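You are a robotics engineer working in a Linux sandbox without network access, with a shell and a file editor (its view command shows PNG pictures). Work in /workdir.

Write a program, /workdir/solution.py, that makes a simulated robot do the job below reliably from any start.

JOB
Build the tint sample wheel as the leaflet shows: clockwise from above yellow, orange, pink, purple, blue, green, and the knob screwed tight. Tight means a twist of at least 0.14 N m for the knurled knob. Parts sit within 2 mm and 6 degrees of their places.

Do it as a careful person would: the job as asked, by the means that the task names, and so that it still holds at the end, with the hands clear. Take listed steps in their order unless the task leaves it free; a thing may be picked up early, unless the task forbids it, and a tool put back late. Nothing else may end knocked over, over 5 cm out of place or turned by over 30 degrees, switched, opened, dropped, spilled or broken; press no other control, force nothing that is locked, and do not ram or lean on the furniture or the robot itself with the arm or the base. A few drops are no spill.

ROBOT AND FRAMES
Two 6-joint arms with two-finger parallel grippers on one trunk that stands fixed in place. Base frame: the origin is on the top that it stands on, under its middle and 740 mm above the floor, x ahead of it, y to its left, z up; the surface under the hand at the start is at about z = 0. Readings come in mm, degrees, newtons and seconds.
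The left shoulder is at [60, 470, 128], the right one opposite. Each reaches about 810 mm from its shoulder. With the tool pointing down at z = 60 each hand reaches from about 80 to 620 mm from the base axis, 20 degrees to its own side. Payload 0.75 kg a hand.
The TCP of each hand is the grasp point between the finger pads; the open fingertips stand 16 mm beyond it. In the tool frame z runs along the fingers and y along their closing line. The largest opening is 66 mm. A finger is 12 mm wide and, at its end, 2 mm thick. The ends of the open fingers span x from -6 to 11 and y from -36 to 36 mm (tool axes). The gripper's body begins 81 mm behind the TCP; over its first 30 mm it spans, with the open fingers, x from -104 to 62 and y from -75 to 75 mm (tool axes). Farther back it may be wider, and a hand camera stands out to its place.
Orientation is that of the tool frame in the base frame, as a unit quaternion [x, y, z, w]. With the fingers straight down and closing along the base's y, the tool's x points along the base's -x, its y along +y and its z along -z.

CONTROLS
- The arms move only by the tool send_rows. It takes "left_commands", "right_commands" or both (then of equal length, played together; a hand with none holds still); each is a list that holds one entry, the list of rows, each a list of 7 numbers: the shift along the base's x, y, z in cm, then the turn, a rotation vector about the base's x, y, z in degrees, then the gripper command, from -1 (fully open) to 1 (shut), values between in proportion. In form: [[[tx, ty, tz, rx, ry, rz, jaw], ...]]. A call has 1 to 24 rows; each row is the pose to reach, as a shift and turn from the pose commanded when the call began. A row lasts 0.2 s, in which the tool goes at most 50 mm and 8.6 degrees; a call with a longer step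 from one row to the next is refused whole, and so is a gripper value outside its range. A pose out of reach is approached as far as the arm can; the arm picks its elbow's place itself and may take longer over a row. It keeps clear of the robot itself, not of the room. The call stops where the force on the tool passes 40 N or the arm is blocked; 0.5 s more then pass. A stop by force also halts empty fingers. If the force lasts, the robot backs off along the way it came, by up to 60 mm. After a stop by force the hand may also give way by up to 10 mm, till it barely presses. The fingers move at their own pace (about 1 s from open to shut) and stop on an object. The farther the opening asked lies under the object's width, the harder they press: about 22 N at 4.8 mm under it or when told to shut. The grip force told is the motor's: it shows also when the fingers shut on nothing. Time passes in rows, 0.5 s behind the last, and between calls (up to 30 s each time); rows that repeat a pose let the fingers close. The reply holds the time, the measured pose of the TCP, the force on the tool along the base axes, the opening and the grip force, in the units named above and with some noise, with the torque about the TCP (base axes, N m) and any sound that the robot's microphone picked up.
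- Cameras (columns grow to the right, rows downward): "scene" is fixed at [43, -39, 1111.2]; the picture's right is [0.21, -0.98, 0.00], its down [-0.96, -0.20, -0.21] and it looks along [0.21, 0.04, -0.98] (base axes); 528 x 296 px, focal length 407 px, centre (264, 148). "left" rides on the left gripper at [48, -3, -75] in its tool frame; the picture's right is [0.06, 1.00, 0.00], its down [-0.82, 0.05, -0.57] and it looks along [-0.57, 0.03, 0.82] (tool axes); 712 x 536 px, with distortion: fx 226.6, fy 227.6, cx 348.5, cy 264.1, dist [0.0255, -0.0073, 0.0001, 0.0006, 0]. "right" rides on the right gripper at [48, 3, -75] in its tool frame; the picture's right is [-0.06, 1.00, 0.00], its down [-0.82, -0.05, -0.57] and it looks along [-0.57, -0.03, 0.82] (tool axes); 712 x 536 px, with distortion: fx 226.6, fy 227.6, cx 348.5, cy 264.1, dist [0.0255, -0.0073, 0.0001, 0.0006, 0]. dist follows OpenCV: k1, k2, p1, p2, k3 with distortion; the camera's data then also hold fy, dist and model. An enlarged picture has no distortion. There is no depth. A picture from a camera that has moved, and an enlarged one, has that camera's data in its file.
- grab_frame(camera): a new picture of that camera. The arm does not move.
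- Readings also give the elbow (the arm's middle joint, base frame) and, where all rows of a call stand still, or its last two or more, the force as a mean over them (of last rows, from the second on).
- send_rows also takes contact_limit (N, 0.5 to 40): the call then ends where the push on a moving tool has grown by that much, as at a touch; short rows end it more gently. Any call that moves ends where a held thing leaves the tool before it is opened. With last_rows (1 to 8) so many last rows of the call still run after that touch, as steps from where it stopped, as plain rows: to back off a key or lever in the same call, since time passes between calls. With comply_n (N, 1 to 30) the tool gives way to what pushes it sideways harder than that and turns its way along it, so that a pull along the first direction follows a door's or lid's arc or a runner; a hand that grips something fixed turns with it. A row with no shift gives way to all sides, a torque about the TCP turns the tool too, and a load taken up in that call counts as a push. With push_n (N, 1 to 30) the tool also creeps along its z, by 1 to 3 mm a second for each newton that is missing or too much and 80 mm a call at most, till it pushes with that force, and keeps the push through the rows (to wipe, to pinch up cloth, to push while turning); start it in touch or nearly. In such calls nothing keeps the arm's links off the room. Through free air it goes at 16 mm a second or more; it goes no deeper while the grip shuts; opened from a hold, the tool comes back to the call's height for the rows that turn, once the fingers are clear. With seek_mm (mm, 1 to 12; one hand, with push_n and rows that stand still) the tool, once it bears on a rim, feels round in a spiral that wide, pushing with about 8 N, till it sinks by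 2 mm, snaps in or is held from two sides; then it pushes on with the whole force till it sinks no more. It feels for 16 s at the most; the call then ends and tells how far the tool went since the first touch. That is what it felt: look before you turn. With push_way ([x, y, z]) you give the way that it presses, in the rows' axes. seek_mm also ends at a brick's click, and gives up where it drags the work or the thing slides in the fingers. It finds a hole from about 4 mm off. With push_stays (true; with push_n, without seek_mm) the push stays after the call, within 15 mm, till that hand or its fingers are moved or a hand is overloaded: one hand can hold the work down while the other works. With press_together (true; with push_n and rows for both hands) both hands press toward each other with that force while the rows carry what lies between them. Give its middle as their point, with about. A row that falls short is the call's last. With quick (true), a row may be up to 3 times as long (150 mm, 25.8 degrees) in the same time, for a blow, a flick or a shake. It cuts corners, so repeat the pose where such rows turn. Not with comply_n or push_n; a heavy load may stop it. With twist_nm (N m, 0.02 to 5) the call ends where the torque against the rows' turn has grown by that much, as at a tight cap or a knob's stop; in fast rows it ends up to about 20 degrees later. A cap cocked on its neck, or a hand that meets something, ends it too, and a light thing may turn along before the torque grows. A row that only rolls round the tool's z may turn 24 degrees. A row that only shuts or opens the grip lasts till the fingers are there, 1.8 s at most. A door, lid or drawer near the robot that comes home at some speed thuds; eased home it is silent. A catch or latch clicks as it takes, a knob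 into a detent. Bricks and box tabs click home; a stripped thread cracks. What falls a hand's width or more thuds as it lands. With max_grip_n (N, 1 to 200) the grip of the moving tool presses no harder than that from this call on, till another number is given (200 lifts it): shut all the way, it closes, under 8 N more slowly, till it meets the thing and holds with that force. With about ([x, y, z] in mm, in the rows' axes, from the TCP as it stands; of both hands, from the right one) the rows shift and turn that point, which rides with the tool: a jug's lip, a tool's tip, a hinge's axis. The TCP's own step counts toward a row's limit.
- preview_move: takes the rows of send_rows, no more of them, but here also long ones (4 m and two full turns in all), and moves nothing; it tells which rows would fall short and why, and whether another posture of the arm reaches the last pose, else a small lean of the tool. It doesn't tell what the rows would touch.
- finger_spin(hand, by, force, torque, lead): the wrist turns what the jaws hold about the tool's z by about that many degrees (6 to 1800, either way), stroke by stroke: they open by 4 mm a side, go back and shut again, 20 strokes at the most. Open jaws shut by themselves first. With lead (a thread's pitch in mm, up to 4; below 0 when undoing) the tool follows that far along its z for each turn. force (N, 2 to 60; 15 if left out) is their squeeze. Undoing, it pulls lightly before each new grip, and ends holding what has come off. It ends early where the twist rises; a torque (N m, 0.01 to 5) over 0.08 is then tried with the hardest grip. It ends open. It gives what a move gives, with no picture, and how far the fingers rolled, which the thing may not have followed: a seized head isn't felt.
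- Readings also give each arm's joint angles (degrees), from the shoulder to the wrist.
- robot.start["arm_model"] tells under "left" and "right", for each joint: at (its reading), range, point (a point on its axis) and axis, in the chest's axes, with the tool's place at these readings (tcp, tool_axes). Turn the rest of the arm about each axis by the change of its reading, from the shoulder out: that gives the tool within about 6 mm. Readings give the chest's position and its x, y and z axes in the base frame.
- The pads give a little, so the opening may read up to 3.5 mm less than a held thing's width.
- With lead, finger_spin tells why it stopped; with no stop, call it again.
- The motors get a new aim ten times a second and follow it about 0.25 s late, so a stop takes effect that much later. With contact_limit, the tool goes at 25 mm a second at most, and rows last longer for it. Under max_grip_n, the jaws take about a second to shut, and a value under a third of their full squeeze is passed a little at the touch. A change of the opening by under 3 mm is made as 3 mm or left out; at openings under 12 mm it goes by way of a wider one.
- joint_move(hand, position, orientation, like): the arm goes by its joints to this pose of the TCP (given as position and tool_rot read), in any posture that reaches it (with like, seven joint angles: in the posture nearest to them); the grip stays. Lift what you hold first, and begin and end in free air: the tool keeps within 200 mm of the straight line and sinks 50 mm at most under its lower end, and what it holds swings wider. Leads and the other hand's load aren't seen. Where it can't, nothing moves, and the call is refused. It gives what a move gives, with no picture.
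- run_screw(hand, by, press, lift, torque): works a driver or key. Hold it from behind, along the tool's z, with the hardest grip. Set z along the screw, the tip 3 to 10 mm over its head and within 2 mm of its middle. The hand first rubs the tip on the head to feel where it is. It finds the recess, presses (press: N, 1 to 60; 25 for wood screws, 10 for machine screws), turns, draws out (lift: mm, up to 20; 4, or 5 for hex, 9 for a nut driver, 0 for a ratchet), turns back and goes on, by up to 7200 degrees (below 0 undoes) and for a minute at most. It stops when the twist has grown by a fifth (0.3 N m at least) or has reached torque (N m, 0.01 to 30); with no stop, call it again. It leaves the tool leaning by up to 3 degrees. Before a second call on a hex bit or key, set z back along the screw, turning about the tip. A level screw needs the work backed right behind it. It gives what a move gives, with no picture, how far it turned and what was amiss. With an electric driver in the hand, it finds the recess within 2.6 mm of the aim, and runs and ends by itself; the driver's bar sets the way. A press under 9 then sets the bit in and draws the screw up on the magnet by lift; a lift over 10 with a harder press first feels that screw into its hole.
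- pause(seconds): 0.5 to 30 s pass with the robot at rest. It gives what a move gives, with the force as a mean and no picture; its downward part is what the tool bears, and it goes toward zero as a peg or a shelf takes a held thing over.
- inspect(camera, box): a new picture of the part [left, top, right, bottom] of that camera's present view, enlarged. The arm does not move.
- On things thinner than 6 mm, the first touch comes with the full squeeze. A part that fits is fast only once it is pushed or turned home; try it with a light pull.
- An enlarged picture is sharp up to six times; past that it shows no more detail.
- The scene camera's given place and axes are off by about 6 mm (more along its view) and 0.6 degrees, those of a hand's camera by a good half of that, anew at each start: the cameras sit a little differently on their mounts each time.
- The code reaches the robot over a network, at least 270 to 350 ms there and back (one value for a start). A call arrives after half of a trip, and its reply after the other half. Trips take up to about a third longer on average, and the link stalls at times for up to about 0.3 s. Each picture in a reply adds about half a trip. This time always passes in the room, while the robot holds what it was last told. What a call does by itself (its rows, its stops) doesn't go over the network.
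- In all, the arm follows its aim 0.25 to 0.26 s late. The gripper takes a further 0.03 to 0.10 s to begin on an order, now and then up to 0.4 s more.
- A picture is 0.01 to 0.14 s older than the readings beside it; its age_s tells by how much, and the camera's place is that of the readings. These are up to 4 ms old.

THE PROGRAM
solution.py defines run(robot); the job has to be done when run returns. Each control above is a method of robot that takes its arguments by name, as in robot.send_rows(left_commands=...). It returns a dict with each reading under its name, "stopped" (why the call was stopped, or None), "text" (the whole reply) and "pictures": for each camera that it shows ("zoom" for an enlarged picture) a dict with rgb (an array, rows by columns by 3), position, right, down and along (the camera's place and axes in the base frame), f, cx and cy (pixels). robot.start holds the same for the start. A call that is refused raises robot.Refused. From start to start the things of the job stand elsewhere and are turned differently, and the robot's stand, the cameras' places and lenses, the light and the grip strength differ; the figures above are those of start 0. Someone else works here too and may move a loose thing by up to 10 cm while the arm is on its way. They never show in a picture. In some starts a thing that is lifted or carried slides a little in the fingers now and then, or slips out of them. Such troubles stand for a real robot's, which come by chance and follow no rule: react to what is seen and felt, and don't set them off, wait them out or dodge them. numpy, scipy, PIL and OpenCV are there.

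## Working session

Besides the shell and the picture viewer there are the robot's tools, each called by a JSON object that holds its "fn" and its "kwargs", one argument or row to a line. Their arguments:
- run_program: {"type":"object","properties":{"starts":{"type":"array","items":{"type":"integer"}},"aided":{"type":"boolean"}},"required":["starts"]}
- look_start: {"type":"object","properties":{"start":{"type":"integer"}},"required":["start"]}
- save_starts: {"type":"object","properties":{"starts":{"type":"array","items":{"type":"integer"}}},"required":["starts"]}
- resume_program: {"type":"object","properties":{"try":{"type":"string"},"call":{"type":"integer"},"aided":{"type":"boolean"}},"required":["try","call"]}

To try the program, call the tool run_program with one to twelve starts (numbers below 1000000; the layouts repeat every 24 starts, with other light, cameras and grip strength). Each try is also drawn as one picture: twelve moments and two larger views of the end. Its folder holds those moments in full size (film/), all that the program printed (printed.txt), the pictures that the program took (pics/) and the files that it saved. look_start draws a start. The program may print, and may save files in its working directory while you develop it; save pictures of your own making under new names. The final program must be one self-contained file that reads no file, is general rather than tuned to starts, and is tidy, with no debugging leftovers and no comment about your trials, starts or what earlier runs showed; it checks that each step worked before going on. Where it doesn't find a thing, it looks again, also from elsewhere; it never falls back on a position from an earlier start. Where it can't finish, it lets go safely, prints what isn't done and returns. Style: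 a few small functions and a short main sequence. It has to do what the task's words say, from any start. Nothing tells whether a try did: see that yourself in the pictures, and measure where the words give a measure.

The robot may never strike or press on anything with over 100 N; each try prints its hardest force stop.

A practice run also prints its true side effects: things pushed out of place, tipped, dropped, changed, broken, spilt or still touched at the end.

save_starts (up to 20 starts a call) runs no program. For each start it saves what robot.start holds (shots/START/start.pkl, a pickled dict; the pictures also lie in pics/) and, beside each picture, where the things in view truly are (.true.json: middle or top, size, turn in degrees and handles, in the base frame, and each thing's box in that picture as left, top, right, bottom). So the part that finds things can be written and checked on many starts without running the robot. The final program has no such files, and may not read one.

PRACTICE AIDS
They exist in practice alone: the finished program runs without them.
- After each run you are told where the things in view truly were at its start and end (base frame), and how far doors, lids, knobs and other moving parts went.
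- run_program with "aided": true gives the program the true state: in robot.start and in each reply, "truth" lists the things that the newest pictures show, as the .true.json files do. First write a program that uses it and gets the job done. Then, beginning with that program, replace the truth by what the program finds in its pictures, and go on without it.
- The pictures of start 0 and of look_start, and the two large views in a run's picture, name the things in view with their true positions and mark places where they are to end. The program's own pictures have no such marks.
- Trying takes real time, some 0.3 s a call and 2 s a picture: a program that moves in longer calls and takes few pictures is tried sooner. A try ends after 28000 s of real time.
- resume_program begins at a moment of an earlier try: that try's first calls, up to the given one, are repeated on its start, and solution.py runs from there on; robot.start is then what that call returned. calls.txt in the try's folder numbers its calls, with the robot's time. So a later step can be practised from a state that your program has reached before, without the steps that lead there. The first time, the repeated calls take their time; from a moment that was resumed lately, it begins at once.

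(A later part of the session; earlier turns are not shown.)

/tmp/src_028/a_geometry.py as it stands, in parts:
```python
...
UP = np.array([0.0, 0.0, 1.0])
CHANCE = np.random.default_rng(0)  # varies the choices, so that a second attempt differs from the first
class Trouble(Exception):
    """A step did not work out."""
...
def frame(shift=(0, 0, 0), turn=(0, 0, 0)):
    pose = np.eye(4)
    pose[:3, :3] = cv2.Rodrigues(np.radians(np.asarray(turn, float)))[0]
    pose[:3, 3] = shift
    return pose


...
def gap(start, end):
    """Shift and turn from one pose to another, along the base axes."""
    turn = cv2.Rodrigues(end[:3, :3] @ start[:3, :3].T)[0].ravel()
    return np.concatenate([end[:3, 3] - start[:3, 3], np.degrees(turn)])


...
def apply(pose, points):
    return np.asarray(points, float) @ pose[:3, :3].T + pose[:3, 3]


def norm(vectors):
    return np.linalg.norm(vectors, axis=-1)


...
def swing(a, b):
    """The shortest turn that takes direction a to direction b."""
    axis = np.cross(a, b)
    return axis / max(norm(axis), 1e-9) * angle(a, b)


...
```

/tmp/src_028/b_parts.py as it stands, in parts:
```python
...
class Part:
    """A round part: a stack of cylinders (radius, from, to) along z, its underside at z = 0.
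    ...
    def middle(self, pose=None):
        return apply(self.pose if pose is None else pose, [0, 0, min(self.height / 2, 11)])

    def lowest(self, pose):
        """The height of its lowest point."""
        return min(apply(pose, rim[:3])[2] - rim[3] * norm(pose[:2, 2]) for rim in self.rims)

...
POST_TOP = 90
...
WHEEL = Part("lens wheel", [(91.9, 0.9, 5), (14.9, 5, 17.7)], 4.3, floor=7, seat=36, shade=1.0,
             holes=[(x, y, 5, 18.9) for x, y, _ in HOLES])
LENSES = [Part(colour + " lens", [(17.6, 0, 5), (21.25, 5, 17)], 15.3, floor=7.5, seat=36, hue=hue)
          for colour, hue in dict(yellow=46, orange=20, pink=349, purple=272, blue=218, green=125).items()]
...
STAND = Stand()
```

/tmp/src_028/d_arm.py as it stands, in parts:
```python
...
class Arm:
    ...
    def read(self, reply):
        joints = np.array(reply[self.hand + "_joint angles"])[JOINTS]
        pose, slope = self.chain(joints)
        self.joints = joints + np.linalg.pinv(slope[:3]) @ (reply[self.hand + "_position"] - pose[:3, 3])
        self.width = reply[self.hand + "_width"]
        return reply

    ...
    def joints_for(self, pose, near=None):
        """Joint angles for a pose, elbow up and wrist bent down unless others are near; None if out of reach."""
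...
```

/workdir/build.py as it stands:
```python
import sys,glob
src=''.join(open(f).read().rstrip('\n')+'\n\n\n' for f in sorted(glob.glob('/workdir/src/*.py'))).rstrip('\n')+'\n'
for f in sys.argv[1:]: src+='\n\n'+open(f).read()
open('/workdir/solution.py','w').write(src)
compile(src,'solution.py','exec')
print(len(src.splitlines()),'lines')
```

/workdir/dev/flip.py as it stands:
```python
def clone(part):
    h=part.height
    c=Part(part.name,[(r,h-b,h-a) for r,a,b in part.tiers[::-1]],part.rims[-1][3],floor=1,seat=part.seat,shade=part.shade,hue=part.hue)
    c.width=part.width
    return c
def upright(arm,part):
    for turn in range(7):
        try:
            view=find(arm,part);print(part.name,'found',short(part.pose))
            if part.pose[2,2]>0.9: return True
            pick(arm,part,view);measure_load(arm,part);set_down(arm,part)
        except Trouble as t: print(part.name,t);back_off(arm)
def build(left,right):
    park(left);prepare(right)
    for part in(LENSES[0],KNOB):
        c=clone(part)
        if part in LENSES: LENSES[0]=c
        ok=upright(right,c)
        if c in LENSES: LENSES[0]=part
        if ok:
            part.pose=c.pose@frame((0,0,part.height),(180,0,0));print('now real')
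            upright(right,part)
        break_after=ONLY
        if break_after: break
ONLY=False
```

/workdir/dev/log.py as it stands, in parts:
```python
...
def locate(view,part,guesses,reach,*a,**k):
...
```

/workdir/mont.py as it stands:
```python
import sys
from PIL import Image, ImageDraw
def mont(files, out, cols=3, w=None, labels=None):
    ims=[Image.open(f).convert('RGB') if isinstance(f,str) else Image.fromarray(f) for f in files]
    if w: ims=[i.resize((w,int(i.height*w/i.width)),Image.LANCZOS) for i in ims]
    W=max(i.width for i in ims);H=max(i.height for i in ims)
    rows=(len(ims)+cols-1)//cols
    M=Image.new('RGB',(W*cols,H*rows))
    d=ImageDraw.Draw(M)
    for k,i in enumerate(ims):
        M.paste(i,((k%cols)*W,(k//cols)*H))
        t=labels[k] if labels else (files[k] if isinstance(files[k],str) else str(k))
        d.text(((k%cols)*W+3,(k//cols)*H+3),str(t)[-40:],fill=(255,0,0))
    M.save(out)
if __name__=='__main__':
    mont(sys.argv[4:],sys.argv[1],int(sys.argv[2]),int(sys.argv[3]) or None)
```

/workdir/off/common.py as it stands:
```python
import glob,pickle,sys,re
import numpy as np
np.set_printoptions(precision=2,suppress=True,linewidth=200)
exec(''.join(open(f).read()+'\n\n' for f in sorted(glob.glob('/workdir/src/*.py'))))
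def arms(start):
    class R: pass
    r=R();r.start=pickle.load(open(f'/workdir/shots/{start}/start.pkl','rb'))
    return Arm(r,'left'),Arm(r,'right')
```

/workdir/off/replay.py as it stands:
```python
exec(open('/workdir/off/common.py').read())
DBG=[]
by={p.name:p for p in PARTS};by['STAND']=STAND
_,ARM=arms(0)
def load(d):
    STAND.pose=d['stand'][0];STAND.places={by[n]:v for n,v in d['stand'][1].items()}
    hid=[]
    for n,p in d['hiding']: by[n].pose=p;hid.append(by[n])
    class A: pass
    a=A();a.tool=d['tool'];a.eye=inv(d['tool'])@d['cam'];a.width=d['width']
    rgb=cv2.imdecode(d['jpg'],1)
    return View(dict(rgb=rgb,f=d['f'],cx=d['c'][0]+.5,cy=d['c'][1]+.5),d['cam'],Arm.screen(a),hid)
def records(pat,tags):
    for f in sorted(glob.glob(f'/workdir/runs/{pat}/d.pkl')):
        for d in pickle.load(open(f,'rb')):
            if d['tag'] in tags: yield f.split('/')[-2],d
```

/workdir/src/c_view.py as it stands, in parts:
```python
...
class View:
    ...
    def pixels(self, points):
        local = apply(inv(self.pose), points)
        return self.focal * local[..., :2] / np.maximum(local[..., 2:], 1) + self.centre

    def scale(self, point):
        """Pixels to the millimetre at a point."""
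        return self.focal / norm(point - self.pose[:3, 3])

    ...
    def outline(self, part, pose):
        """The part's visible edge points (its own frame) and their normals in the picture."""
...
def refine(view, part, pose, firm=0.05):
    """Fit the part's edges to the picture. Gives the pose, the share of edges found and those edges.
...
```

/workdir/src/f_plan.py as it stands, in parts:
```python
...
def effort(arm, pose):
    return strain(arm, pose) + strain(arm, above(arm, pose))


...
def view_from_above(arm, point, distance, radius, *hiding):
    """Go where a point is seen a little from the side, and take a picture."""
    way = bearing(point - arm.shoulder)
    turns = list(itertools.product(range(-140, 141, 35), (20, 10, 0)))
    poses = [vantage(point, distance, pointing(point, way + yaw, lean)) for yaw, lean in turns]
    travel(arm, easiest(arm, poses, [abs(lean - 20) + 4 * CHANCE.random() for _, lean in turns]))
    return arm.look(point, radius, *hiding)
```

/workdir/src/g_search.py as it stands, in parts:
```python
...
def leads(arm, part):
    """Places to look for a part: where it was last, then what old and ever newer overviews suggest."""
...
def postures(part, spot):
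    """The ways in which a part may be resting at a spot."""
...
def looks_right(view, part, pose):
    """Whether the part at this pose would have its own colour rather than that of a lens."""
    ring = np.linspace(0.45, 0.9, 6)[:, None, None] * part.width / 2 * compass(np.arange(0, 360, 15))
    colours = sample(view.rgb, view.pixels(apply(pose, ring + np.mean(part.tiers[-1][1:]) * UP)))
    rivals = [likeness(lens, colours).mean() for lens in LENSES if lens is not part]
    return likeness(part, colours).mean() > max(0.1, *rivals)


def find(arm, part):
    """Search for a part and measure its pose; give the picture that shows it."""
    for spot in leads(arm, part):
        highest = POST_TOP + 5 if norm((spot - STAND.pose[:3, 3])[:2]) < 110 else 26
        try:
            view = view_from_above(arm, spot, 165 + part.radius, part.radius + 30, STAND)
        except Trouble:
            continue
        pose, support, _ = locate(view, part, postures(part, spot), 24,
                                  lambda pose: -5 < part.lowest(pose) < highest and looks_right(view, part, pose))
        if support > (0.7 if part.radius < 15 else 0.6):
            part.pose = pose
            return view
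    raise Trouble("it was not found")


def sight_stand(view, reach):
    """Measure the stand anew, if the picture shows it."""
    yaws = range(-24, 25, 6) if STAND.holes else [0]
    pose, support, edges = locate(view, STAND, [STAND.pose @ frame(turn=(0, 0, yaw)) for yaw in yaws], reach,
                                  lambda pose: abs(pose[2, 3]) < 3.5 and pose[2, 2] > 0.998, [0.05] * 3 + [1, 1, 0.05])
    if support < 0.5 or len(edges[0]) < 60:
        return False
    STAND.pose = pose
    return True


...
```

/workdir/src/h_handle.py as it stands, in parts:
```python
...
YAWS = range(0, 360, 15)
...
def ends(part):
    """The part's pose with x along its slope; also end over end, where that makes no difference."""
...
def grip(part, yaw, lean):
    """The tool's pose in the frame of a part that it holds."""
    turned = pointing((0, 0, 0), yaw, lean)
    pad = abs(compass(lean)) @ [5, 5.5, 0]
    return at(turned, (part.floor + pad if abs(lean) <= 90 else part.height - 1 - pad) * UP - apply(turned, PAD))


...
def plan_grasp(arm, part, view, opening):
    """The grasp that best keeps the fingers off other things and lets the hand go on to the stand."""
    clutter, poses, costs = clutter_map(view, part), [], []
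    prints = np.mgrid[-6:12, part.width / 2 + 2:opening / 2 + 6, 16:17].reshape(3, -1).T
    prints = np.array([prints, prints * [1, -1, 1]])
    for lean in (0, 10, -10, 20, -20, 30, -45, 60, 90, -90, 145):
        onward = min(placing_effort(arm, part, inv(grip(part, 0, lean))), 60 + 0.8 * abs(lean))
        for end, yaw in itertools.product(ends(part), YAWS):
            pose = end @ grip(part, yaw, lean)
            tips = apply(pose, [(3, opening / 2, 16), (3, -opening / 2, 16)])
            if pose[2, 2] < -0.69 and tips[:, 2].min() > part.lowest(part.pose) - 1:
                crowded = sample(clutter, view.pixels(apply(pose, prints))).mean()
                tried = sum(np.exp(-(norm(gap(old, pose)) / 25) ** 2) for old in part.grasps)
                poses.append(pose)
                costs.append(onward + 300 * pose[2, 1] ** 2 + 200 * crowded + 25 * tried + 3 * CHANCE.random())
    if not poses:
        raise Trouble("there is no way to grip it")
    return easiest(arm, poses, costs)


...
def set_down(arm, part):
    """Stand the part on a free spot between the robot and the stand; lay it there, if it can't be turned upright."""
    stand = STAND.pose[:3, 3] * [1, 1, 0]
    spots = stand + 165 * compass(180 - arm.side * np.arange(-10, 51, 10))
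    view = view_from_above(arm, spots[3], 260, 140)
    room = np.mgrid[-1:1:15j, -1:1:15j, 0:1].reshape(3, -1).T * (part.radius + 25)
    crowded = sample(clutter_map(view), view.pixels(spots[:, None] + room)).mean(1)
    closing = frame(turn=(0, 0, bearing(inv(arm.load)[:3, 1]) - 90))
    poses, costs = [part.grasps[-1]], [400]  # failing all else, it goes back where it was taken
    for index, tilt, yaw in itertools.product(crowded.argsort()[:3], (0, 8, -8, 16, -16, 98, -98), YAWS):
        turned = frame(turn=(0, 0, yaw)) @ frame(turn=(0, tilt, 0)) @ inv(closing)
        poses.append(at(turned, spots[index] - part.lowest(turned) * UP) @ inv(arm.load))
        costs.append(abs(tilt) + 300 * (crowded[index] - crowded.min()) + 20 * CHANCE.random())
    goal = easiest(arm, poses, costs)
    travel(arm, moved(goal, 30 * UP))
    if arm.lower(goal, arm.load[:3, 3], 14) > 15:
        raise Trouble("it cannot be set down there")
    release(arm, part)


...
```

```bash
cd /workdir; sed -i 's/90, -90, 145)/90, -90, 148)/' src/h_handle.py; cat > off/r5.py <<'E'
exec(open('/workdir/off/replay.py').read())
import time
n=0
for run,d in records(sys.argv[1],('find',)):
    v=load(d);part=by[d['part']];spot=part.middle(d['guesses'][0])
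    highest = POST_TOP + 5 if norm((spot - STAND.pose[:3, 3])[:2]) < 110 else 26
    test=lambda pose: -5 < part.lowest(pose) < highest and looks_right(v, part, pose)
    if part is WHEEL and len(sys.argv)>2: continue
    pose,sup,e=locate(v,part,postures(part,spot),24,test)
    old=d['out'];so=0 if old is None else refine(v,part,old)[1];n+=1
    if max(sup,so)>0.55 and (pose is None or old is None or abs(sup-so)>0.1 or norm(part.middle(pose)-part.middle(old))>2.5):
        print(run,d['n'],part.name,f'old {so:.2f} new {sup:.2f}',*[(part.middle(p),p[:3,2]) for p in(old,pose) if p is not None],flush=True)
print(n)
E
(python3 off/r5.py '027*' > /tmp/a.txt &  python3 off/r5.py '02[58]*' x > /tmp/b.txt; wait); cat /tmp/a.txt /tmp/b.txt | sed 's/array//g'
```

```text
88
025_start3 458 knurled knob old 0.97 new 0.95 (([ 374.32, -474.6 ,   15.76]), ([-0.09, -1.  ,  0.04])) (([ 375.36, -474.2 ,   13.38]), ([-0.07, -1.  , -0.  ]))
025_start3 537 knurled knob old 0.32 new 0.59 (([315.63,  49.91,  90.35]), ([-0.23, -0.96,  0.17])) (([310.41,  39.47,  24.78]), ([ 0.23,  0.96, -0.17]))
028_start28 709 nylon washer old 0.46 new 0.85 (([ 335.09, -290.12,    2.64]), ([-0.37,  0.27,  0.89])) (([ 328.64, -289.65,   14.35]), ([ 0.01,  0.01, -1.  ]))
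028_start28 733 nylon washer old 0.76 new 0.94 (([ 329.04, -289.8 ,   13.4 ]), ([ 0.01,  0.01, -1.  ])) (([ 328.73, -290.02,   13.93]), ([ 0.  , -0.01,  1.  ]))
159
```

```bash
cd /workdir; sed -i 's/for turn in range(7):/for turn in range(5):/; s/        except Trouble as t: print(part.name,t);back_off(arm)/        except Trouble as t:\n            print(part.name,t);back_off(arm)\n            if "not found" in str(t): return/' dev/flip.py; python3 build.py dev/log.py dev/flip.py
```

```text
1273 lines
```

{"fn": "run_program", "kwargs": {
  "starts": [0,2]
}}

```text
start 0: the program ran to its end; ended at 883 s after 486 calls; force stops 0; side effects: none; picture: runs/032_start0/film.png
truly, at the start (base frame, mm): spacer sleeve middle [212.0, 130.0, 11.0], turned -64.0 degrees; lens wheel middle [389.0, 275.0, 27.0], turned -87.0 degrees; yellow sample lens middle [319.0, -337.0, 21.0], turned 28.0 degrees; orange sample lens middle [247.0, -226.0, 21.0], turned -56.0 degrees; pink sample lens middle [339.0, -403.0, 21.0], turned -90.0 degrees; purple sample lens middle [215.0, -446.0, 11.0], turned 19.0 degrees; blue sample lens middle [339.0, -247.0, 21.0], turned -90.0 degrees; green sample lens middle [202.0, -327.0, 9.0], turned 89.0 degrees; keeper disc middle [429.0, -257.0, 20.0], turned -90.0 degrees; nylon washer middle [429.0, -350.0, 22.0], turned -90.0 degrees; knurled knob middle [460.0, -393.0, 20.0], turned -22.0 degrees; right tint wheel parts board middle [359.0, -325.0, 12.0], turned -90.0 degrees; left tint wheel parts board middle [372.0, 256.0, 12.0], turned -87.0 degrees
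truly, at the end (base frame, mm): spacer sleeve middle [212.0, 130.0, 11.0], turned -64.0 degrees; lens wheel middle [389.0, 275.0, 27.0], turned -87.0 degrees; yellow sample lens middle [218.0, -122.0, 22.0], turned -15.0 degrees; orange sample lens middle [247.0, -226.0, 21.0], turned -56.0 degrees; pink sample lens middle [339.0, -403.0, 21.0], turned -90.0 degrees; blue sample lens middle [339.0, -247.0, 21.0], turned -90.0 degrees; green sample lens middle [202.0, -327.0, 9.0], turned 89.0 degrees; keeper disc middle [429.0, -257.0, 20.0], turned -90.0 degrees; nylon washer middle [429.0, -350.0, 22.0], turned -90.0 degrees; knurled knob middle [241.0, -179.0, 8.0], turned -11.0 degrees; wheel foot middle [359.0, -45.0, 45.0], turned -90.0 degrees; right tint wheel parts board middle [359.0, -325.0, 12.0], turned -90.0 degrees; left tint wheel parts board middle [372.0, 256.0, 12.0], turned -87.0 degrees; tint wheel leaflet middle [617.0, -124.0, 133.0], turned -88.0 degrees
yellow lens found <[ 321.13 -335.22   27.57] z[ 0.    0.01 -1.  ]>
yellow lens found <[ 230.25 -149.51   21.4 ] z[ 0.97 -0.23 -0.  ]>
yellow lens found <[ 199.57 -102.26   19.79] z[ 0.26  0.96 -0.01]>
yellow lens found <[ 201.24 -102.02   20.03] z[ 0.27  0.96 -0.  ]>
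yellow lens found <[200.45 -76.41  20.06] z[ 0.5   0.87 -0.  ]>
knurled knob found <[ 462.03 -390.65   25.65] z[-0.01  0.   -1.  ]>
knurled knob found <[198.   -13.36  12.26] z[ 0.71  0.71 -0.01]>
knurled knob found <[198.09 -49.02  12.69] z[ 0.7   0.72 -0.  ]>
knurled knob found <[197.32 -45.35  13.55] z[-0.49  0.87 -0.  ]>
knurled knob found <[193.12 -42.82  -0.89] z[ 0. -0.  1.]>
now real
knurled knob found <[193.37 -43.02  14.22] z[-0.    0.01 -1.  ]>
knurled knob found <[195.82 -14.99  13.48] z[ 0.68  0.73 -0.  ]>
knurled knob found <[ 242.28 -178.42   -0.53] z[0.   0.01 1.  ]>
calls 486 cpu 80

start 2: the program ran to its end; ended at 814 s after 418 calls; force stops 0; side effects: none; picture: runs/032_start2/film.png
truly, at the start (base frame, mm): spacer sleeve middle [167.0, 176.0, 12.0], turned -102.0 degrees; lens wheel middle [344.0, 216.0, 27.0], turned -98.0 degrees; yellow sample lens middle [289.0, -325.0, 21.0], turned -90.0 degrees; orange sample lens middle [217.0, -247.0, 21.0], turned -90.0 degrees; pink sample lens middle [326.0, -395.0, 21.0], turned -116.0 degrees; purple sample lens middle [201.0, -379.0, 21.0], turned 134.0 degrees; blue sample lens middle [289.0, -247.0, 21.0], turned -90.0 degrees; green sample lens middle [135.0, -304.0, 9.0], turned -68.0 degrees; keeper disc middle [379.0, -257.0, 20.0], turned -90.0 degrees; nylon washer middle [379.0, -350.0, 22.0], turned -90.0 degrees; knurled knob middle [395.0, -448.0, 20.0], turned 127.0 degrees; wheel foot middle [309.0, -45.0, 45.0], turned -90.0 degrees; right tint wheel parts board middle [309.0, -325.0, 12.0], turned -90.0 degrees; left tint wheel parts board middle [324.0, 201.0, 12.0], turned -98.0 degrees; tint wheel leaflet middle [579.0, -45.0, 133.0], turned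 -90.0 degrees
truly, at the end (base frame, mm): spacer sleeve middle [167.0, 176.0, 12.0], turned -102.0 degrees; lens wheel middle [344.0, 216.0, 27.0], turned -98.0 degrees; yellow sample lens middle [150.0, -103.0, 9.0], turned 6.0 degrees; orange sample lens middle [217.0, -247.0, 21.0], turned -90.0 degrees; pink sample lens middle [326.0, -395.0, 21.0], turned -116.0 degrees; purple sample lens middle [201.0, -379.0, 21.0], turned 134.0 degrees; blue sample lens middle [289.0, -247.0, 21.0], turned -90.0 degrees; green sample lens middle [135.0, -304.0, 9.0], turned -68.0 degrees; keeper disc middle [379.0, -257.0, 20.0], turned -90.0 degrees; nylon washer middle [379.0, -350.0, 22.0], turned -90.0 degrees; knurled knob middle [154.0, -15.0, 14.0], turned 136.0 degrees; right tint wheel parts board middle [309.0, -325.0, 12.0], turned -90.0 degrees; wheel foot middle [309.0, -45.0, 45.0], turned -90.0 degrees; left tint wheel parts board middle [324.0, 201.0, 12.0], turned -98.0 degrees; tint wheel leaflet middle [579.0, -45.0, 133.0], turned -90.0 degrees
yellow lens found <[ 302.93 -323.43   29.38] z[ 0.01  0.01 -1.  ]>
yellow lens found <[ 194.13 -149.08   21.62] z[ 0.97 -0.26  0.01]>
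yellow lens found <[166.08 -96.89  17.81] z[ 0.5  -0.86  0.02]>
yellow lens it was not found
knurled knob found <[ 408.18 -446.11   28.52] z[-0.01 -0.   -1.  ]>
knurled knob found <[ 195.82 -149.55   13.16] z[ 0.87 -0.49 -0.01]>
knurled knob found <[ 198.48 -147.46   12.66] z[-0.71 -0.7   0.01]>
knurled knob found <[ 216.49 -170.57    0.46] z[0.   0.02 1.  ]>
now real
knurled knob found <[ 216.43 -170.68   15.62] z[-0.   -0.01 -1.  ]>
knurled knob it was not found
calls 418 cpu 96
```

```bash
cd /workdir; sed -n '/> find right yellow/,/> find right knurled/p' runs/032_start0/log.txt | grep -vE '^\[[0-9]*\]        |PREVIEW|open_to|> (release|measure|plan)' | cut -c1-170 | head -42; echo; sed -n '/> find right yellow/,$p' runs/032_start2/log.txt | grep -vE '^\[[0-9]*\]        |PREVIEW|open_to|> (release|measure|plan)' | cut -c1-150 | sed -n '9,45p;75,110p'
```

```text
[34] > find right yellow lens
[38]    locate yellow lens sup 0.94 n 133 <[ 321.13 -335.22   27.57] z[ 0.    0.01 -1.  ]> 
[38] > pick right yellow lens view
[39] < plan_grasp <[ 320.37 -327.29   26.82] z[ 0.05 -0.52 -0.85]>
[44]    locate yellow lens sup 1.00 n 115 <[ 320.41 -335.8    27.52] z[ 0.    0.01 -1.  ]> d [-0.72 -0.59 -0.05  0.01  0.01  0.  ]
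[50]    lower -> 0.46 tilt [-0.15 -0.06 -0.39] joints [ 45.  15. 119. -27.  71. -31.]
[53]    locate yellow lens sup 1.00 n 109 <[ 321.34 -334.75  138.22] z[ 0.03  0.01 -1.  ]> d [-0.16  1.4   2.74 -0.3  -1.65 -0.02]
[53] > set_down right yellow lens
[68]    lower -> -0.05 tilt [ 0.27  0.02 -0.5 ] joints [ 86.  21. 119. -57.  67. 141.]
[70] > find right yellow lens
[74]    locate yellow lens sup 0.66 n 101 <[ 230.25 -149.51   21.4 ] z[ 0.97 -0.23 -0.  ]> 
[74] > pick right yellow lens view
[75] < plan_grasp <[ 239.05 -151.55   32.37] z[-0.  0. -1.]>
[80]    locate yellow lens sup 0.81 n 123 <[ 230.54 -149.1    19.92] z[ 0.97 -0.23 -0.01]> d [ 0.29  0.42 -1.48  0.04  0.17 -0.44]
[86]    lower -> 0.64 tilt [-0.05  0.31 -0.3 ] joints [ 61.  13. 113.  -1.  55.  79.]
[89]    locate yellow lens sup 0.84 n 116 <[ 230.17 -149.03  127.6 ] z[ 0.97 -0.23 -0.02]> d [ 0.37 -0.3   3.68  0.03  0.11 -0.06]
[89] > set_down right yellow lens
[102]    lower -> 0.65 tilt [-0.39  0.08 -0.18] joints [69. 24. 96. -2. 69. -0.]
[104] > find right yellow lens
[108]    locate yellow lens sup 0.80 n 131 <[ 199.57 -102.26   19.79] z[ 0.26  0.96 -0.01]> 
[108] > pick right yellow lens view
[109] < plan_grasp <[201.96 -93.52  30.74] z[-0.   -0.01 -1.  ]>
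[113]    locate yellow lens sup 0.80 n 122 <[ 199.19 -102.23   19.88] z[ 0.26  0.96 -0.  ]> d [-0.38  0.03  0.09  0.05 -0.01 -0.01]
[119]    lower -> 0.31 tilt [0.16 0.02 0.5 ] joints [ 69.  19. 104.  -1.  58.  -1.]
[122]    locate yellow lens sup 0.83 n 119 <[ 198.81 -102.    127.44] z[ 0.26  0.97 -0.02]> d [-0.45 -1.11  3.45 -0.38  0.11  0.29]
[122] > set_down right yellow lens
[134]    lower -> -1.26 tilt [ 0.08  0.51 -0.43] joints [69. 24. 96. -1. 68. -1.]
[136] > find right yellow lens
[140]    locate yellow lens sup 0.84 n 137 <[ 201.24 -102.02   20.03] z[ 0.27  0.96 -0.  ]> 
[140] > pick right yellow lens view
[141] < plan_grasp <[203.67 -93.3   30.99] z[-0. -0. -1.]>
[145]    locate yellow lens sup 0.80 n 123 <[ 201.3  -102.2    19.94] z[ 0.27  0.96 -0.  ]> d [ 0.06 -0.18 -0.09 -0.    0.    0.02]
[151]    lower -> -0.55 tilt [-0.01  0.26 -0.36] joints [ 69.  19. 104.  -1.  58.   0.]
[154]    locate yellow lens sup 0.85 n 121 <[ 199.55 -102.1   123.58] z[ 0.27  0.96 -0.02]> d [-0.51  0.46  2.79 -0.14  0.07 -0.28]
[154] > set_down right yellow lens
[165]    lower -> -0.76 tilt [ 0.04 -0.16  0.26] joints [70. 28. 90.  0. 71. 14.]
[167] > find right yellow lens
[170]    locate yellow lens sup 0.77 n 123 <[200.45 -76.41  20.06] z[ 0.5   0.87 -0.  ]> 
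[170] > pick right yellow lens view
[171] < plan_grasp <[204.96 -68.58  31.04] z[-0. -0. -1.]>
[175]    locate yellow lens sup 0.82 n 124 <[200.75 -76.56  19.72] z[ 0.5   0.87 -0.01]> d [ 0.3  -0.16 -0.35 -0.18  0.1   0.12]
[183]    lower -> -0.28 tilt [-0.17  0.14  0.19] joints [70. 23. 98. -1. 61. 15.]

[60]    lower -> -0.30 tilt [ 0.18 -0.   -1.31] joints [ 91.  21. 118. -51.  73. 141.]
[62] > find right yellow lens
[66]    locate yellow lens sup 0.60 n 100 <[ 194.12 -148.98   21.73] z[ 0.97 -0.24 -0.01]> 
[71]    locate yellow lens sup 0.05 n 11 <[ 323.61 -300.67   24.24] z[0.   0.07 1.  ]> 
[85]    locate yellow lens sup 0.58 n 64 <[ 193.85 -149.72   23.4 ] z[ 0.96 -0.27  0.01]> 
[97]    locate yellow lens sup 0.61 n 74 <[ 194.13 -149.08   21.62] z[ 0.97 -0.26  0.01]> 
[97] > pick right yellow lens view
[98] < plan_grasp <[ 197.9  -150.08   32.66] z[ 0.01 -0.   -1.  ]>
[103]    locate yellow lens sup 0.62 n 106 <[ 194.2  -148.5    21.22] z[ 0.97 -0.25 -0.  ]> d [ 0.07  0.58 -0.4   0.15  0.58  0.31]
[109]    lower -> -0.50 tilt [ 0.16  0.13 -0.52] joints [ 67.  10. 118.  -1.  56. -94.]
[112]    locate yellow lens sup 0.57 n 101 <[ 193.07 -148.4   126.09] z[ 0.97 -0.25 -0.02]> d [ 0.08  1.33  2.71  0.22  0.87 -0.04]
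[112] > set_down right yellow lens
[127]    lower -> -0.42 tilt [-0.26 -0.11  0.45] joints [ 71.  13. 113.   5.  53. -49.]
[129] > find right yellow lens
[133]    locate yellow lens sup 0.41 n 76 <[164.26 -97.34  18.48] z[ 0.51 -0.86  0.02]> 
[136]    locate yellow lens sup 0.35 n 71 <[ 177.37 -121.65   13.18] z[-0.32  0.34  0.88]> 
[148]    locate yellow lens sup 0.49 n 91 <[164.08 -98.2   19.95] z[ 0.51 -0.86  0.  ]> 
[160]    locate yellow lens sup 0.64 n 78 <[166.08 -96.89  17.81] z[ 0.5  -0.86  0.02]> 
[160] > pick right yellow lens view
[161] < plan_grasp <[ 174.   -110.53   26.37] z[-0.24  0.42 -0.88]>
[166]    locate yellow lens sup 0.71 n 62 <[163.91 -98.47  22.05] z[ 0.51 -0.86  0.01]> d [-2.17 -1.58  4.24  0.37  0.22  0.26]
[172]    lower -> -0.44 tilt [-0.34 -0.67  1.54] joints [ 60.   9. 126.  41.  42.  90.]
[175]    locate yellow lens sup 0.94 n 74 <[161.91 -98.01 122.32] z[ 0.52 -0.86 -0.  ]> d [-1.2  -0.09 -3.67  0.7   0.59  0.79]
[175] > set_down right yellow lens
[188]    lower -> 0.39 tilt [ 0.02  0.07 -1.41] joints [ 97.  22. 114. -52.  68. 133.]
[190] > find right yellow lens
[195]    locate yellow lens sup 0.55 n 122 <[ 163.41 -101.26   -0.55] z[-0.    0.02  1.  ]> 
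[198]    locate yellow lens sup 0.56 n 124 <[ 162.9  -101.12   -0.89] z[0.   0.02 1.  ]> 
[210]    locate yellow lens sup 0.56 n 126 <[ 163.41 -101.08   -0.66] z[0.01 0.01 1.  ]> 
[222]    locate yellow lens sup 0.53 n 118 <[ 163.19 -101.22   -0.7 ] z[-0.    0.02  1.  ]> 
[222] ! find Trouble('it was not found')
[222] > back_off right
[222] > find right knurled knob
[226]    locate knurled knob sup 0.98 n 85 <[ 408.18 -446.11   28.52] z[-0.01 -0.   -1.  ]> 
[226] > pick right knurled knob view
[227] < plan_grasp <[ 414.45 -441.21   29.6 ] z[-0.43 -0.33 -0.84]>
[232]    locate knurled knob sup 1.00 n 64 <[ 408.8  -446.23   27.4 ] z[-0.01 -0.   -1.  ]> d [ 0.62 -0.12 -1.12  0.03 -0.05 -0.  ]
[352]    lower -> -0.47 tilt [-0.04 -0.36  1.4 ] joints [ 47.   3. 139.  55.  34.  81.]
[355]    locate knurled knob sup 0.93 n 86 <[ 214.6  -170.7    72.61] z[-0.  0. -1.]> d [ 0.37 -0.57  2.52  0.6   0.02 -0.  ]
[355] > set_down right knurled knob
[367]    lower -> 0.49 tilt [ 0.12  0.15 -0.22] joints [ 91.  21. 122. -94.  38. 131.]
[369] > find right knurled knob
[373]    locate knurled knob sup 0.67 n 80 <[162.32 -17.87  13.81] z[0.69 0.72 0.  ]> 
[378]    locate knurled knob sup 0.14 n 13 <[ 422.96 -450.14    8.71] z[-0.06 -0.97  0.23]> 
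[382]    locate knurled knob sup 0.00 n 0 None 
[395]    locate knurled knob sup 0.70 n 83 <[162.64 -17.53  12.92] z[ 0.69  0.72 -0.01]> 
[400]    locate knurled knob sup 0.66 n 60 <[ 393.64 -252.25    5.19] z[0.01 0.04 1.  ]> 
[412]    locate knurled knob sup 0.00 n 0 None 
[417]    locate knurled knob sup 0.00 n 0 None 
[417] ! find Trouble('it was not found')
[417] > back_off right
```

```bash
cd /workdir; A=runs/032_start2; python3 mont.py /tmp/m.png 4 400 runs/032_start0/v074* runs/032_start0/v108* $A/v066* $A/v133* $A/v195* $A/v373* $A/v395* $A/v400*
```

```text
(no output)
```

View /tmp/m.png

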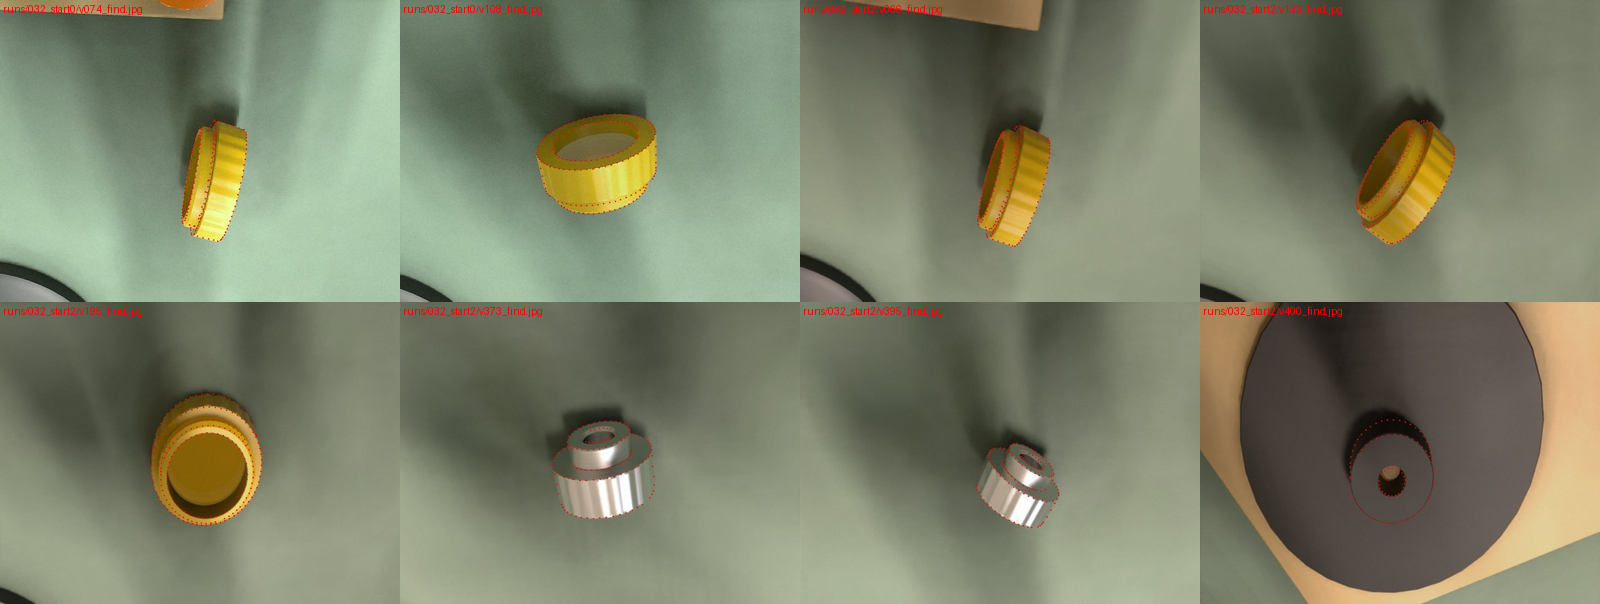

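```bash
cd /workdir; cat > off/r6.py <<'E'
exec(open('/workdir/off/replay.py').read())
ims=[]
for run,d in records('032_start2',('find',)):
    if d['n'] not in (66,133,195,373): continue
    v=load(d);part=by[d['part']]
    pose=d['out']
    if d['n']<300: pose=pose@frame((0,0,part.height),(180,0,0))
    pose,sup,e=refine(v,part,pose);print(d['n'],sup,v.scale(pose[:3,3]))
    c=v.pixels(part.middle(pose)).astype(int);r=135 if part in LENSES else 110;k=700/(2*r)
    im=cv2.resize(v.rgb[c[1]-r:c[1]+r,c[0]-r:c[0]+r],(700,700),interpolation=cv2.INTER_CUBIC)
    for pts,col in((v.outline(part,pose)[0],(255,0,0)),(e[0],(0,0,255))):
        for u in (v.pixels(apply(pose,pts))-c+r+.5)*k: cv2.circle(im,tuple(int(x) for x in u),2,col,-1)
    ims.append(im[...,::-1])
cv2.imwrite('/tmp/m.png',np.vstack([np.hstack(ims[:2]),np.hstack(ims[2:])]))
E
python3 off/r6.py
```

```text
66 0.5345911949685535 3.6704434712506706
133 0.418848167539267 3.8912341175983816
195 0.5348837209302325 3.998845549580503
373 0.6916666666666667 5.452112901459605
```

View /tmp/m.png

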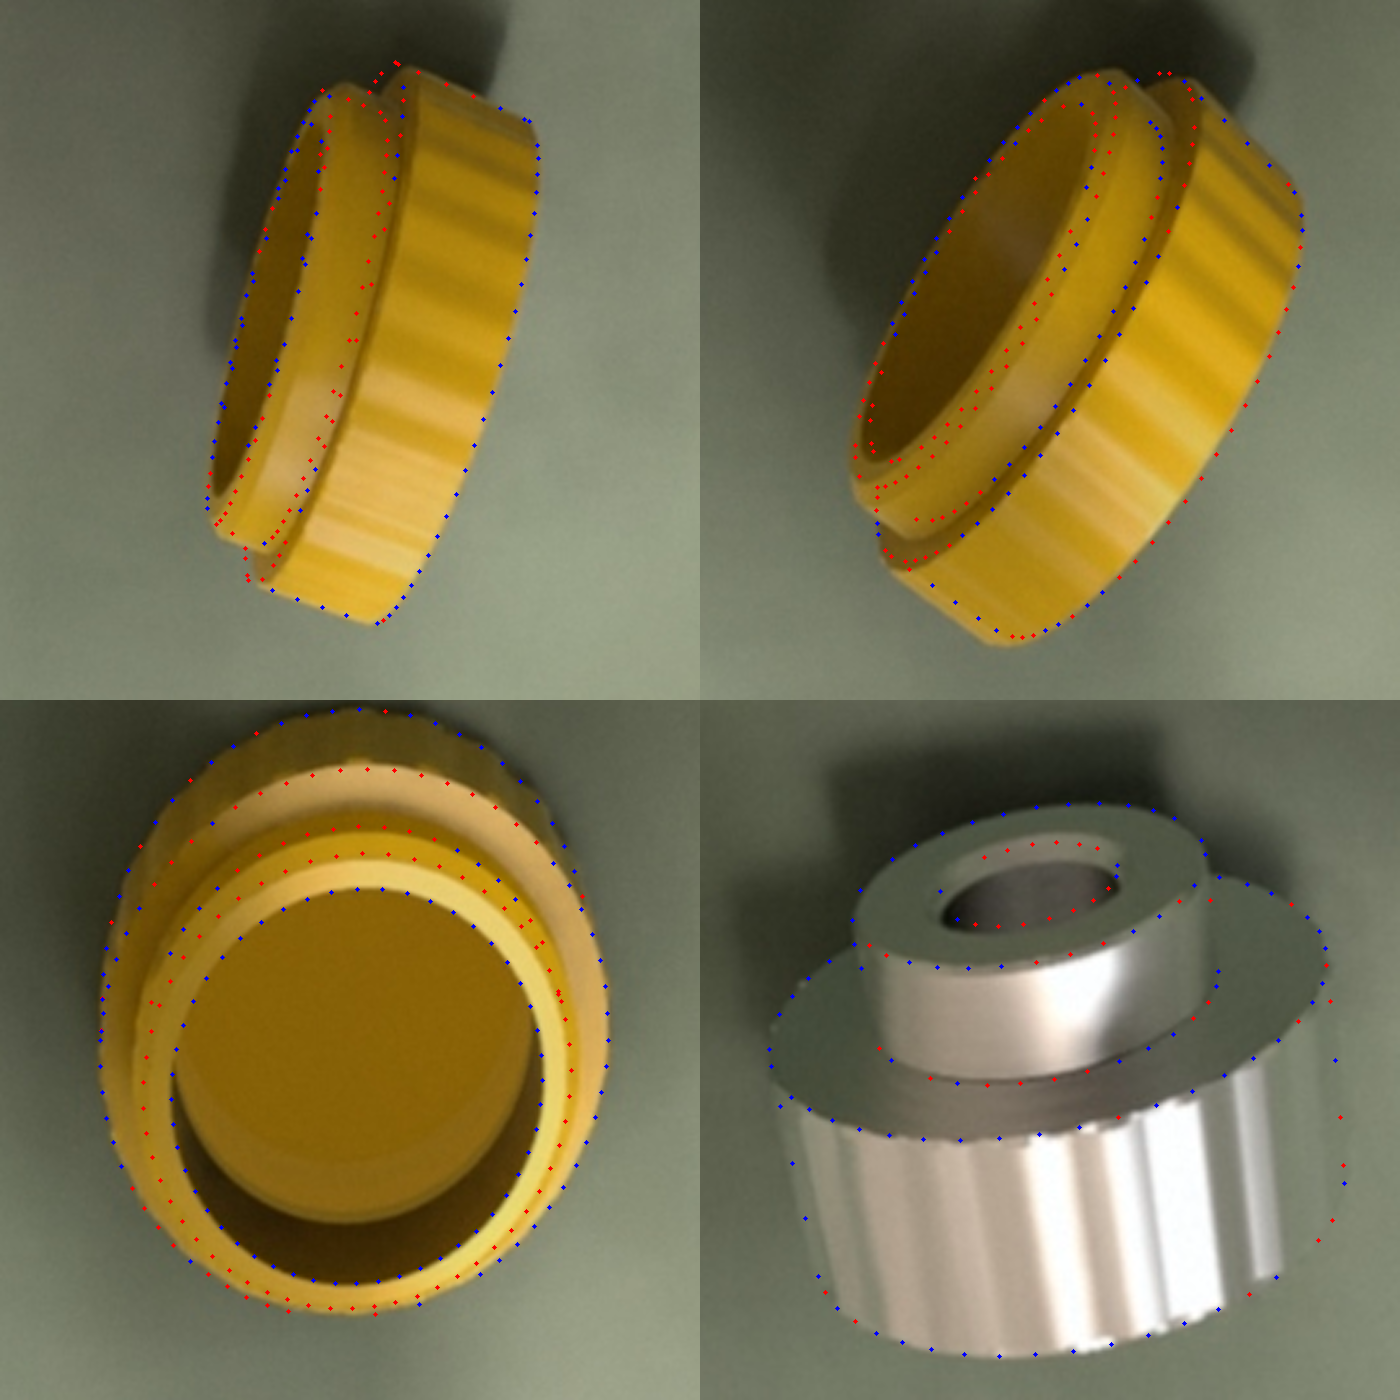

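```bash
cd /workdir; cat > off/r7.py <<'E'
exec(open('/workdir/off/replay.py').read())
kind=sys.argv[1];R=[]
for pat in('032*','027_start3*','025_start3','028_start26'):
  for run,d in records(pat,('find','pick','measure_load')):
    if kind not in d['part'] or 'wheel' in d['part'] or d['out'] is None: continue
    v=load(d);part=by[d['part']];pose=d['out']
    fl=pose@frame((0,0,part.height),(180,0,0))
    a,b=refine(v,part,pose),refine(v,part,fl)
    pose,sup,_=max(a,b,key=lambda f:f[1])
    under=apply(inv(pose),v.pose[:3,3])[2]<part.height+25
    if sup>0.4 and (under or np.random.rand()<0.25): R.append((v,pose,under,sup))
print(len(R),sum(r[2] for r in R))
def score(p):
    part=Part('x',[(p[0],p[1],p[2]),(p[3],p[2],p[4])],p[5])
    s=np.array([refine(v,part,pose)[1] for v,pose,_,_ in R]);u=np.array([r[2] for r in R])
    return s[u].mean()+s[~u].mean(),s[u].mean(),s[u].min(),s[~u].mean()
p=np.array([17.6,0,5,21.25,17,15.3] if kind=='lens' else [8.5,0,5,13.75,15,4.3]);best=score(p);print(p,best,flush=True)
for step in(0.5,0.25):
  for i in(0,2,1,5,3):
    for sg in(1,-1):
      imp=False
      while True:
        q=p.copy();q[i]+=sg*step;s=score(q)
        if s[0]>best[0]+0.003: p,best,imp=q,s,True;print(p,np.round(best,3),flush=True)
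        else: break
      if imp: break
E
(timeout 560 python3 off/r7.py lens > /tmp/a.txt 2>&1 &  timeout 560 python3 off/r7.py knob > /tmp/b.txt 2>&1; wait); cat /tmp/a.txt /tmp/b.txt
```

```text
60 15
[17.6   0.    5.   21.25 17.   15.3 ] (np.float64(1.4908595755919378), np.float64(0.5868722283858965), np.float64(0.4126984126984127), np.float64(0.9039873472060413))
[17.1   0.    5.   21.25 17.   15.3 ] [1.56 0.65 0.35 0.91]
[17.1   0.    5.5  21.25 17.   15.3 ] [1.64 0.72 0.48 0.92]
[17.1   0.    6.   21.25 17.   15.3 ] [1.8  0.84 0.73 0.95]
45 35
[ 8.5   0.    5.   13.75 15.    4.3 ] (np.float64(1.7225723944812192), np.float64(0.790245070265863), np.float64(0.0), np.float64(0.9323273242153561))
[ 8.5   0.25  5.   13.75 15.    4.3 ] [1.73 0.8  0.   0.93]
```

```bash
cd /workdir; sed -i 's/\[(17.6, 0, 5), (21.25, 5, 17)\]/[(17.1, 0, 6), (21.25, 6, 17)]/' src/b_parts.py; cat > off/f3.py <<'E'
exec(open('/workdir/off/replay.py').read())
Z=[]
for run,d in records('027_start3*',('is_seated',)):
    if 'lens' not in d['part'] or 'wheel' in d['part']: continue
    v=load(d);part=by[d['part']];p,s,_=locate(v,part,d['guesses'],3);Z.append((*gap(d['guesses'][0],p)[:5],s))
print(np.mean(Z,0),np.std(Z,0),np.abs(Z).max(0),np.min(Z,0))
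L,R=arms(0)
STAND.pose=frame((359,-45,0));STAND.home=STAND.pose[:3,3]
part=LENSES[0]
for pos,ax in(([230,-149,21],[.97,-.23,0]),([200,-102,21],[.26,.96,0]),([200,-102,21],[-.26,-.96,0]),([200,-102,21],[-1,0,0]),([300,-330,33],[0,1,0]),([300,-330,33],[1,0,0])):
    part.pose=frame(pos,swing(UP,np.array(ax,float)));print(pos,ax)
    for lean in(45,52,60,70,-45,-55,90,-90):
        ps=[e@grip(part,y,lean) for e in ends(part) for y in YAWS]
        ps=[p for p in ps if p[2,2]<-0.69 and abs(p[2,1])<0.4]
        c=[effort(R,p)+300*p[2,1]**2 for p in ps];k=np.argmin(c);j=R.joints_for(ps[k])
        print('   ',lean,round(min(c[k],999)),None if j is None else j.round(0))
print(R.limits.T)
E
python3 off/f3.py
```

```text
[-0.16 -0.34  0.58 -0.4   0.07  0.94] [0.35 0.39 0.54 0.47 0.36 0.05] [0.87 1.15 1.83 3.23 1.58 0.99] [-0.87 -1.15 -0.29 -3.23 -0.49  0.81]
[230, -149, 21] [0.97, -0.23, 0]
    45 999 [40. 30. 99. 35. 83. 39.]
    52 726 [ 39.  22. 110.  41.  69.  24.]
    60 52 [ 42.  18. 114.  38.  61.  28.]
    70 5 [ 49.  18. 107.  20.  65.  53.]
    -45 283 [  41.   29.   99.   35.   83. -141.]
    -55 22 [  44.   24.  103.   30.   76. -136.]
    90 3 [ 60.  13. 113.   0.  54.  73.]
    -90 6 [  61.   12.  114.   -0.   54. -106.]
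[200, -102, 21] [0.26, 0.96, 0]
    45 999 [ 71.  52.  56.  -3. 116.  -4.]
    52 788 [ 75.  47.  65. -12. 107.   6.]
    60 63 [ 76.  40.  74. -13.  97.   7.]
    70 5 [70. 33. 83. -2. 84. -4.]
    -45 556 [ 71.  51.  58.  -3. 116. 176.]
    -55 234 [ 71.  43.  69.  -2. 103. 176.]
    90 0 [ 69.  19. 103.  -0.  58.  -5.]
    -90 54 [ 62.  21. 103.  17.  61. 158.]
[200, -102, 21] [-0.26, -0.96, 0]
    45 999 [ 65.   3. 146. -27. -15. 200.]
    52 258 [ 66.   2. 142. 100.   6.  72.]
    60 61 [ 67.   2. 136.  19.  13. 154.]
    70 35 [ 58.   7. 126.  35.  36. 140.]
    -45 999 [ 65.   2. 145. -29. -14.  22.]
    -55 26 [ 57.   4. 137.  72.  24. -77.]
    90 50 [ 61.  17. 109.  17.  59. 157.]
    -90 0 [ 69.  15. 109.  -0.  55.  -6.]
[200, -102, 21] [-1, 0, 0]
    45 471 [ 94.  21. 116. -54.  61. -51.]
    52 30 [ 91.  19. 115. -47.  57. -59.]
    60 4 [ 87.  16. 115. -38.  54. -68.]
    70 4 [ 82.  15. 113. -26.  52. -82.]
    -45 10 [ 93.  20. 116. -54.  61. 128.]
    -55 7 [ 89.  17. 115. -44.  56. 117.]
    90 6 [  71.   16.  108.   -0.   56. -109.]
    -90 2 [ 71.  16. 108.   0.  56.  71.]
[300, -330, 33] [0, 1, 0]
    45 276 [ 52.  22. 111. -26.  86. -27.]
    52 12 [ 50.  18. 114. -24.  80. -29.]
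    60 1 [ 48.  13. 117. -21.  74. -33.]
    70 1 [ 44.   7. 121. -16.  66. -38.]
    -45 15 [ 52.  21. 111. -26.  86. 153.]
    -55 13 [ 49.  15. 115. -23.  78. 149.]
    90 2 [ 33.  -2. 130.  -0.  52. -57.]
    -90 7 [ 32.  -2. 131.   0.  52. 122.]
[300, -330, 33] [1, 0, 0]
    45 71 [ 19.  28. 100.  13.  95.  15.]
    52 7 [ 20.  23. 104.  12.  89.  16.]
    60 1 [ 21.  18. 109.  11.  81.  17.]
    70 0 [ 23.  11. 116.   8.  72.  19.]
    -45 42 [  19.   27.  101.   13.   95. -165.]
    -55 37 [  26.   24.  103.    4.   91. -150.]
    90 0 [ 29.  -1. 129.   0.  52.  29.]
    -90 15 [  29.   -2.  130.   -0.   52. -151.]
[[-175. -104.    2. -175. -105. -175.]
 [ 175.   70.  178.  175.  126.  175.]]
```

```bash
cd /workdir; python3 - <<'E'
def sub(f,a,b):
    s=open(f).read();assert a in s,(f,a);open(f,'w').write(s.replace(a,b))
sub('src/b_parts.py',"floor=7.5, seat=36, hue","floor=7.3, seat=36.4, hue")
sub('src/h_handle.py',"(0, 10, -10, 20, -20, 30, -45, 60, 90, -90, 148)","(0, 10, -10, 20, -20, 30, -50, 65, 90, -90, 148)")
sub('src/h_handle.py',"60 + 0.8 * abs(lean)","60 + (lean / 7) ** 2")
sub('src/h_handle.py',"(0, 8, -8, 16, -16, 98, -98)","(0, 8, -8, 16, -16, 24, -24, 98, -98)")
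s=open('src/g_search.py').read()
a=s.index('def find(');b=s.index('def sight_stand')
s=s[:a]+'''def examine(arm, part, spot):
    """Take a close look at a spot; give the picture, the part's best pose in it and the support for that."""
    highest = POST_TOP + 5 if norm((spot - STAND.pose[:3, 3])[:2]) < 110 else 26
    try:
        view = view_from_above(arm, spot, 165 + part.radius, part.radius + 30, STAND)
    except Trouble:
        return None, None, 0
    return view, *locate(view, part, postures(part, spot), 24,
                         lambda pose: -5 < part.lowest(pose) < highest and looks_right(view, part, pose))[:2]


def find(arm, part):
    """Search for a part and measure its pose; give the picture that shows it."""
    for spot in leads(arm, part):
        for _ in range(3):
            view, pose, support = examine(arm, part, spot)
            if support > (0.7 if part.radius < 15 else 0.6):
                part.pose = pose
                return view
            if support < 0.45:
                break
            spot = part.middle(pose)
    raise Trouble("it was not found")


'''+s[b:]
open('src/g_search.py','w').write(s)
sub('src/f_plan.py',"[abs(lean - 20) + 4 * CHANCE.random() for _, lean in turns]","[abs(lean - 20) + 6 * CHANCE.random() for _, lean in turns]")
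E
python3 build.py dev/log.py dev/flip.py
```

```text
1282 lines
```

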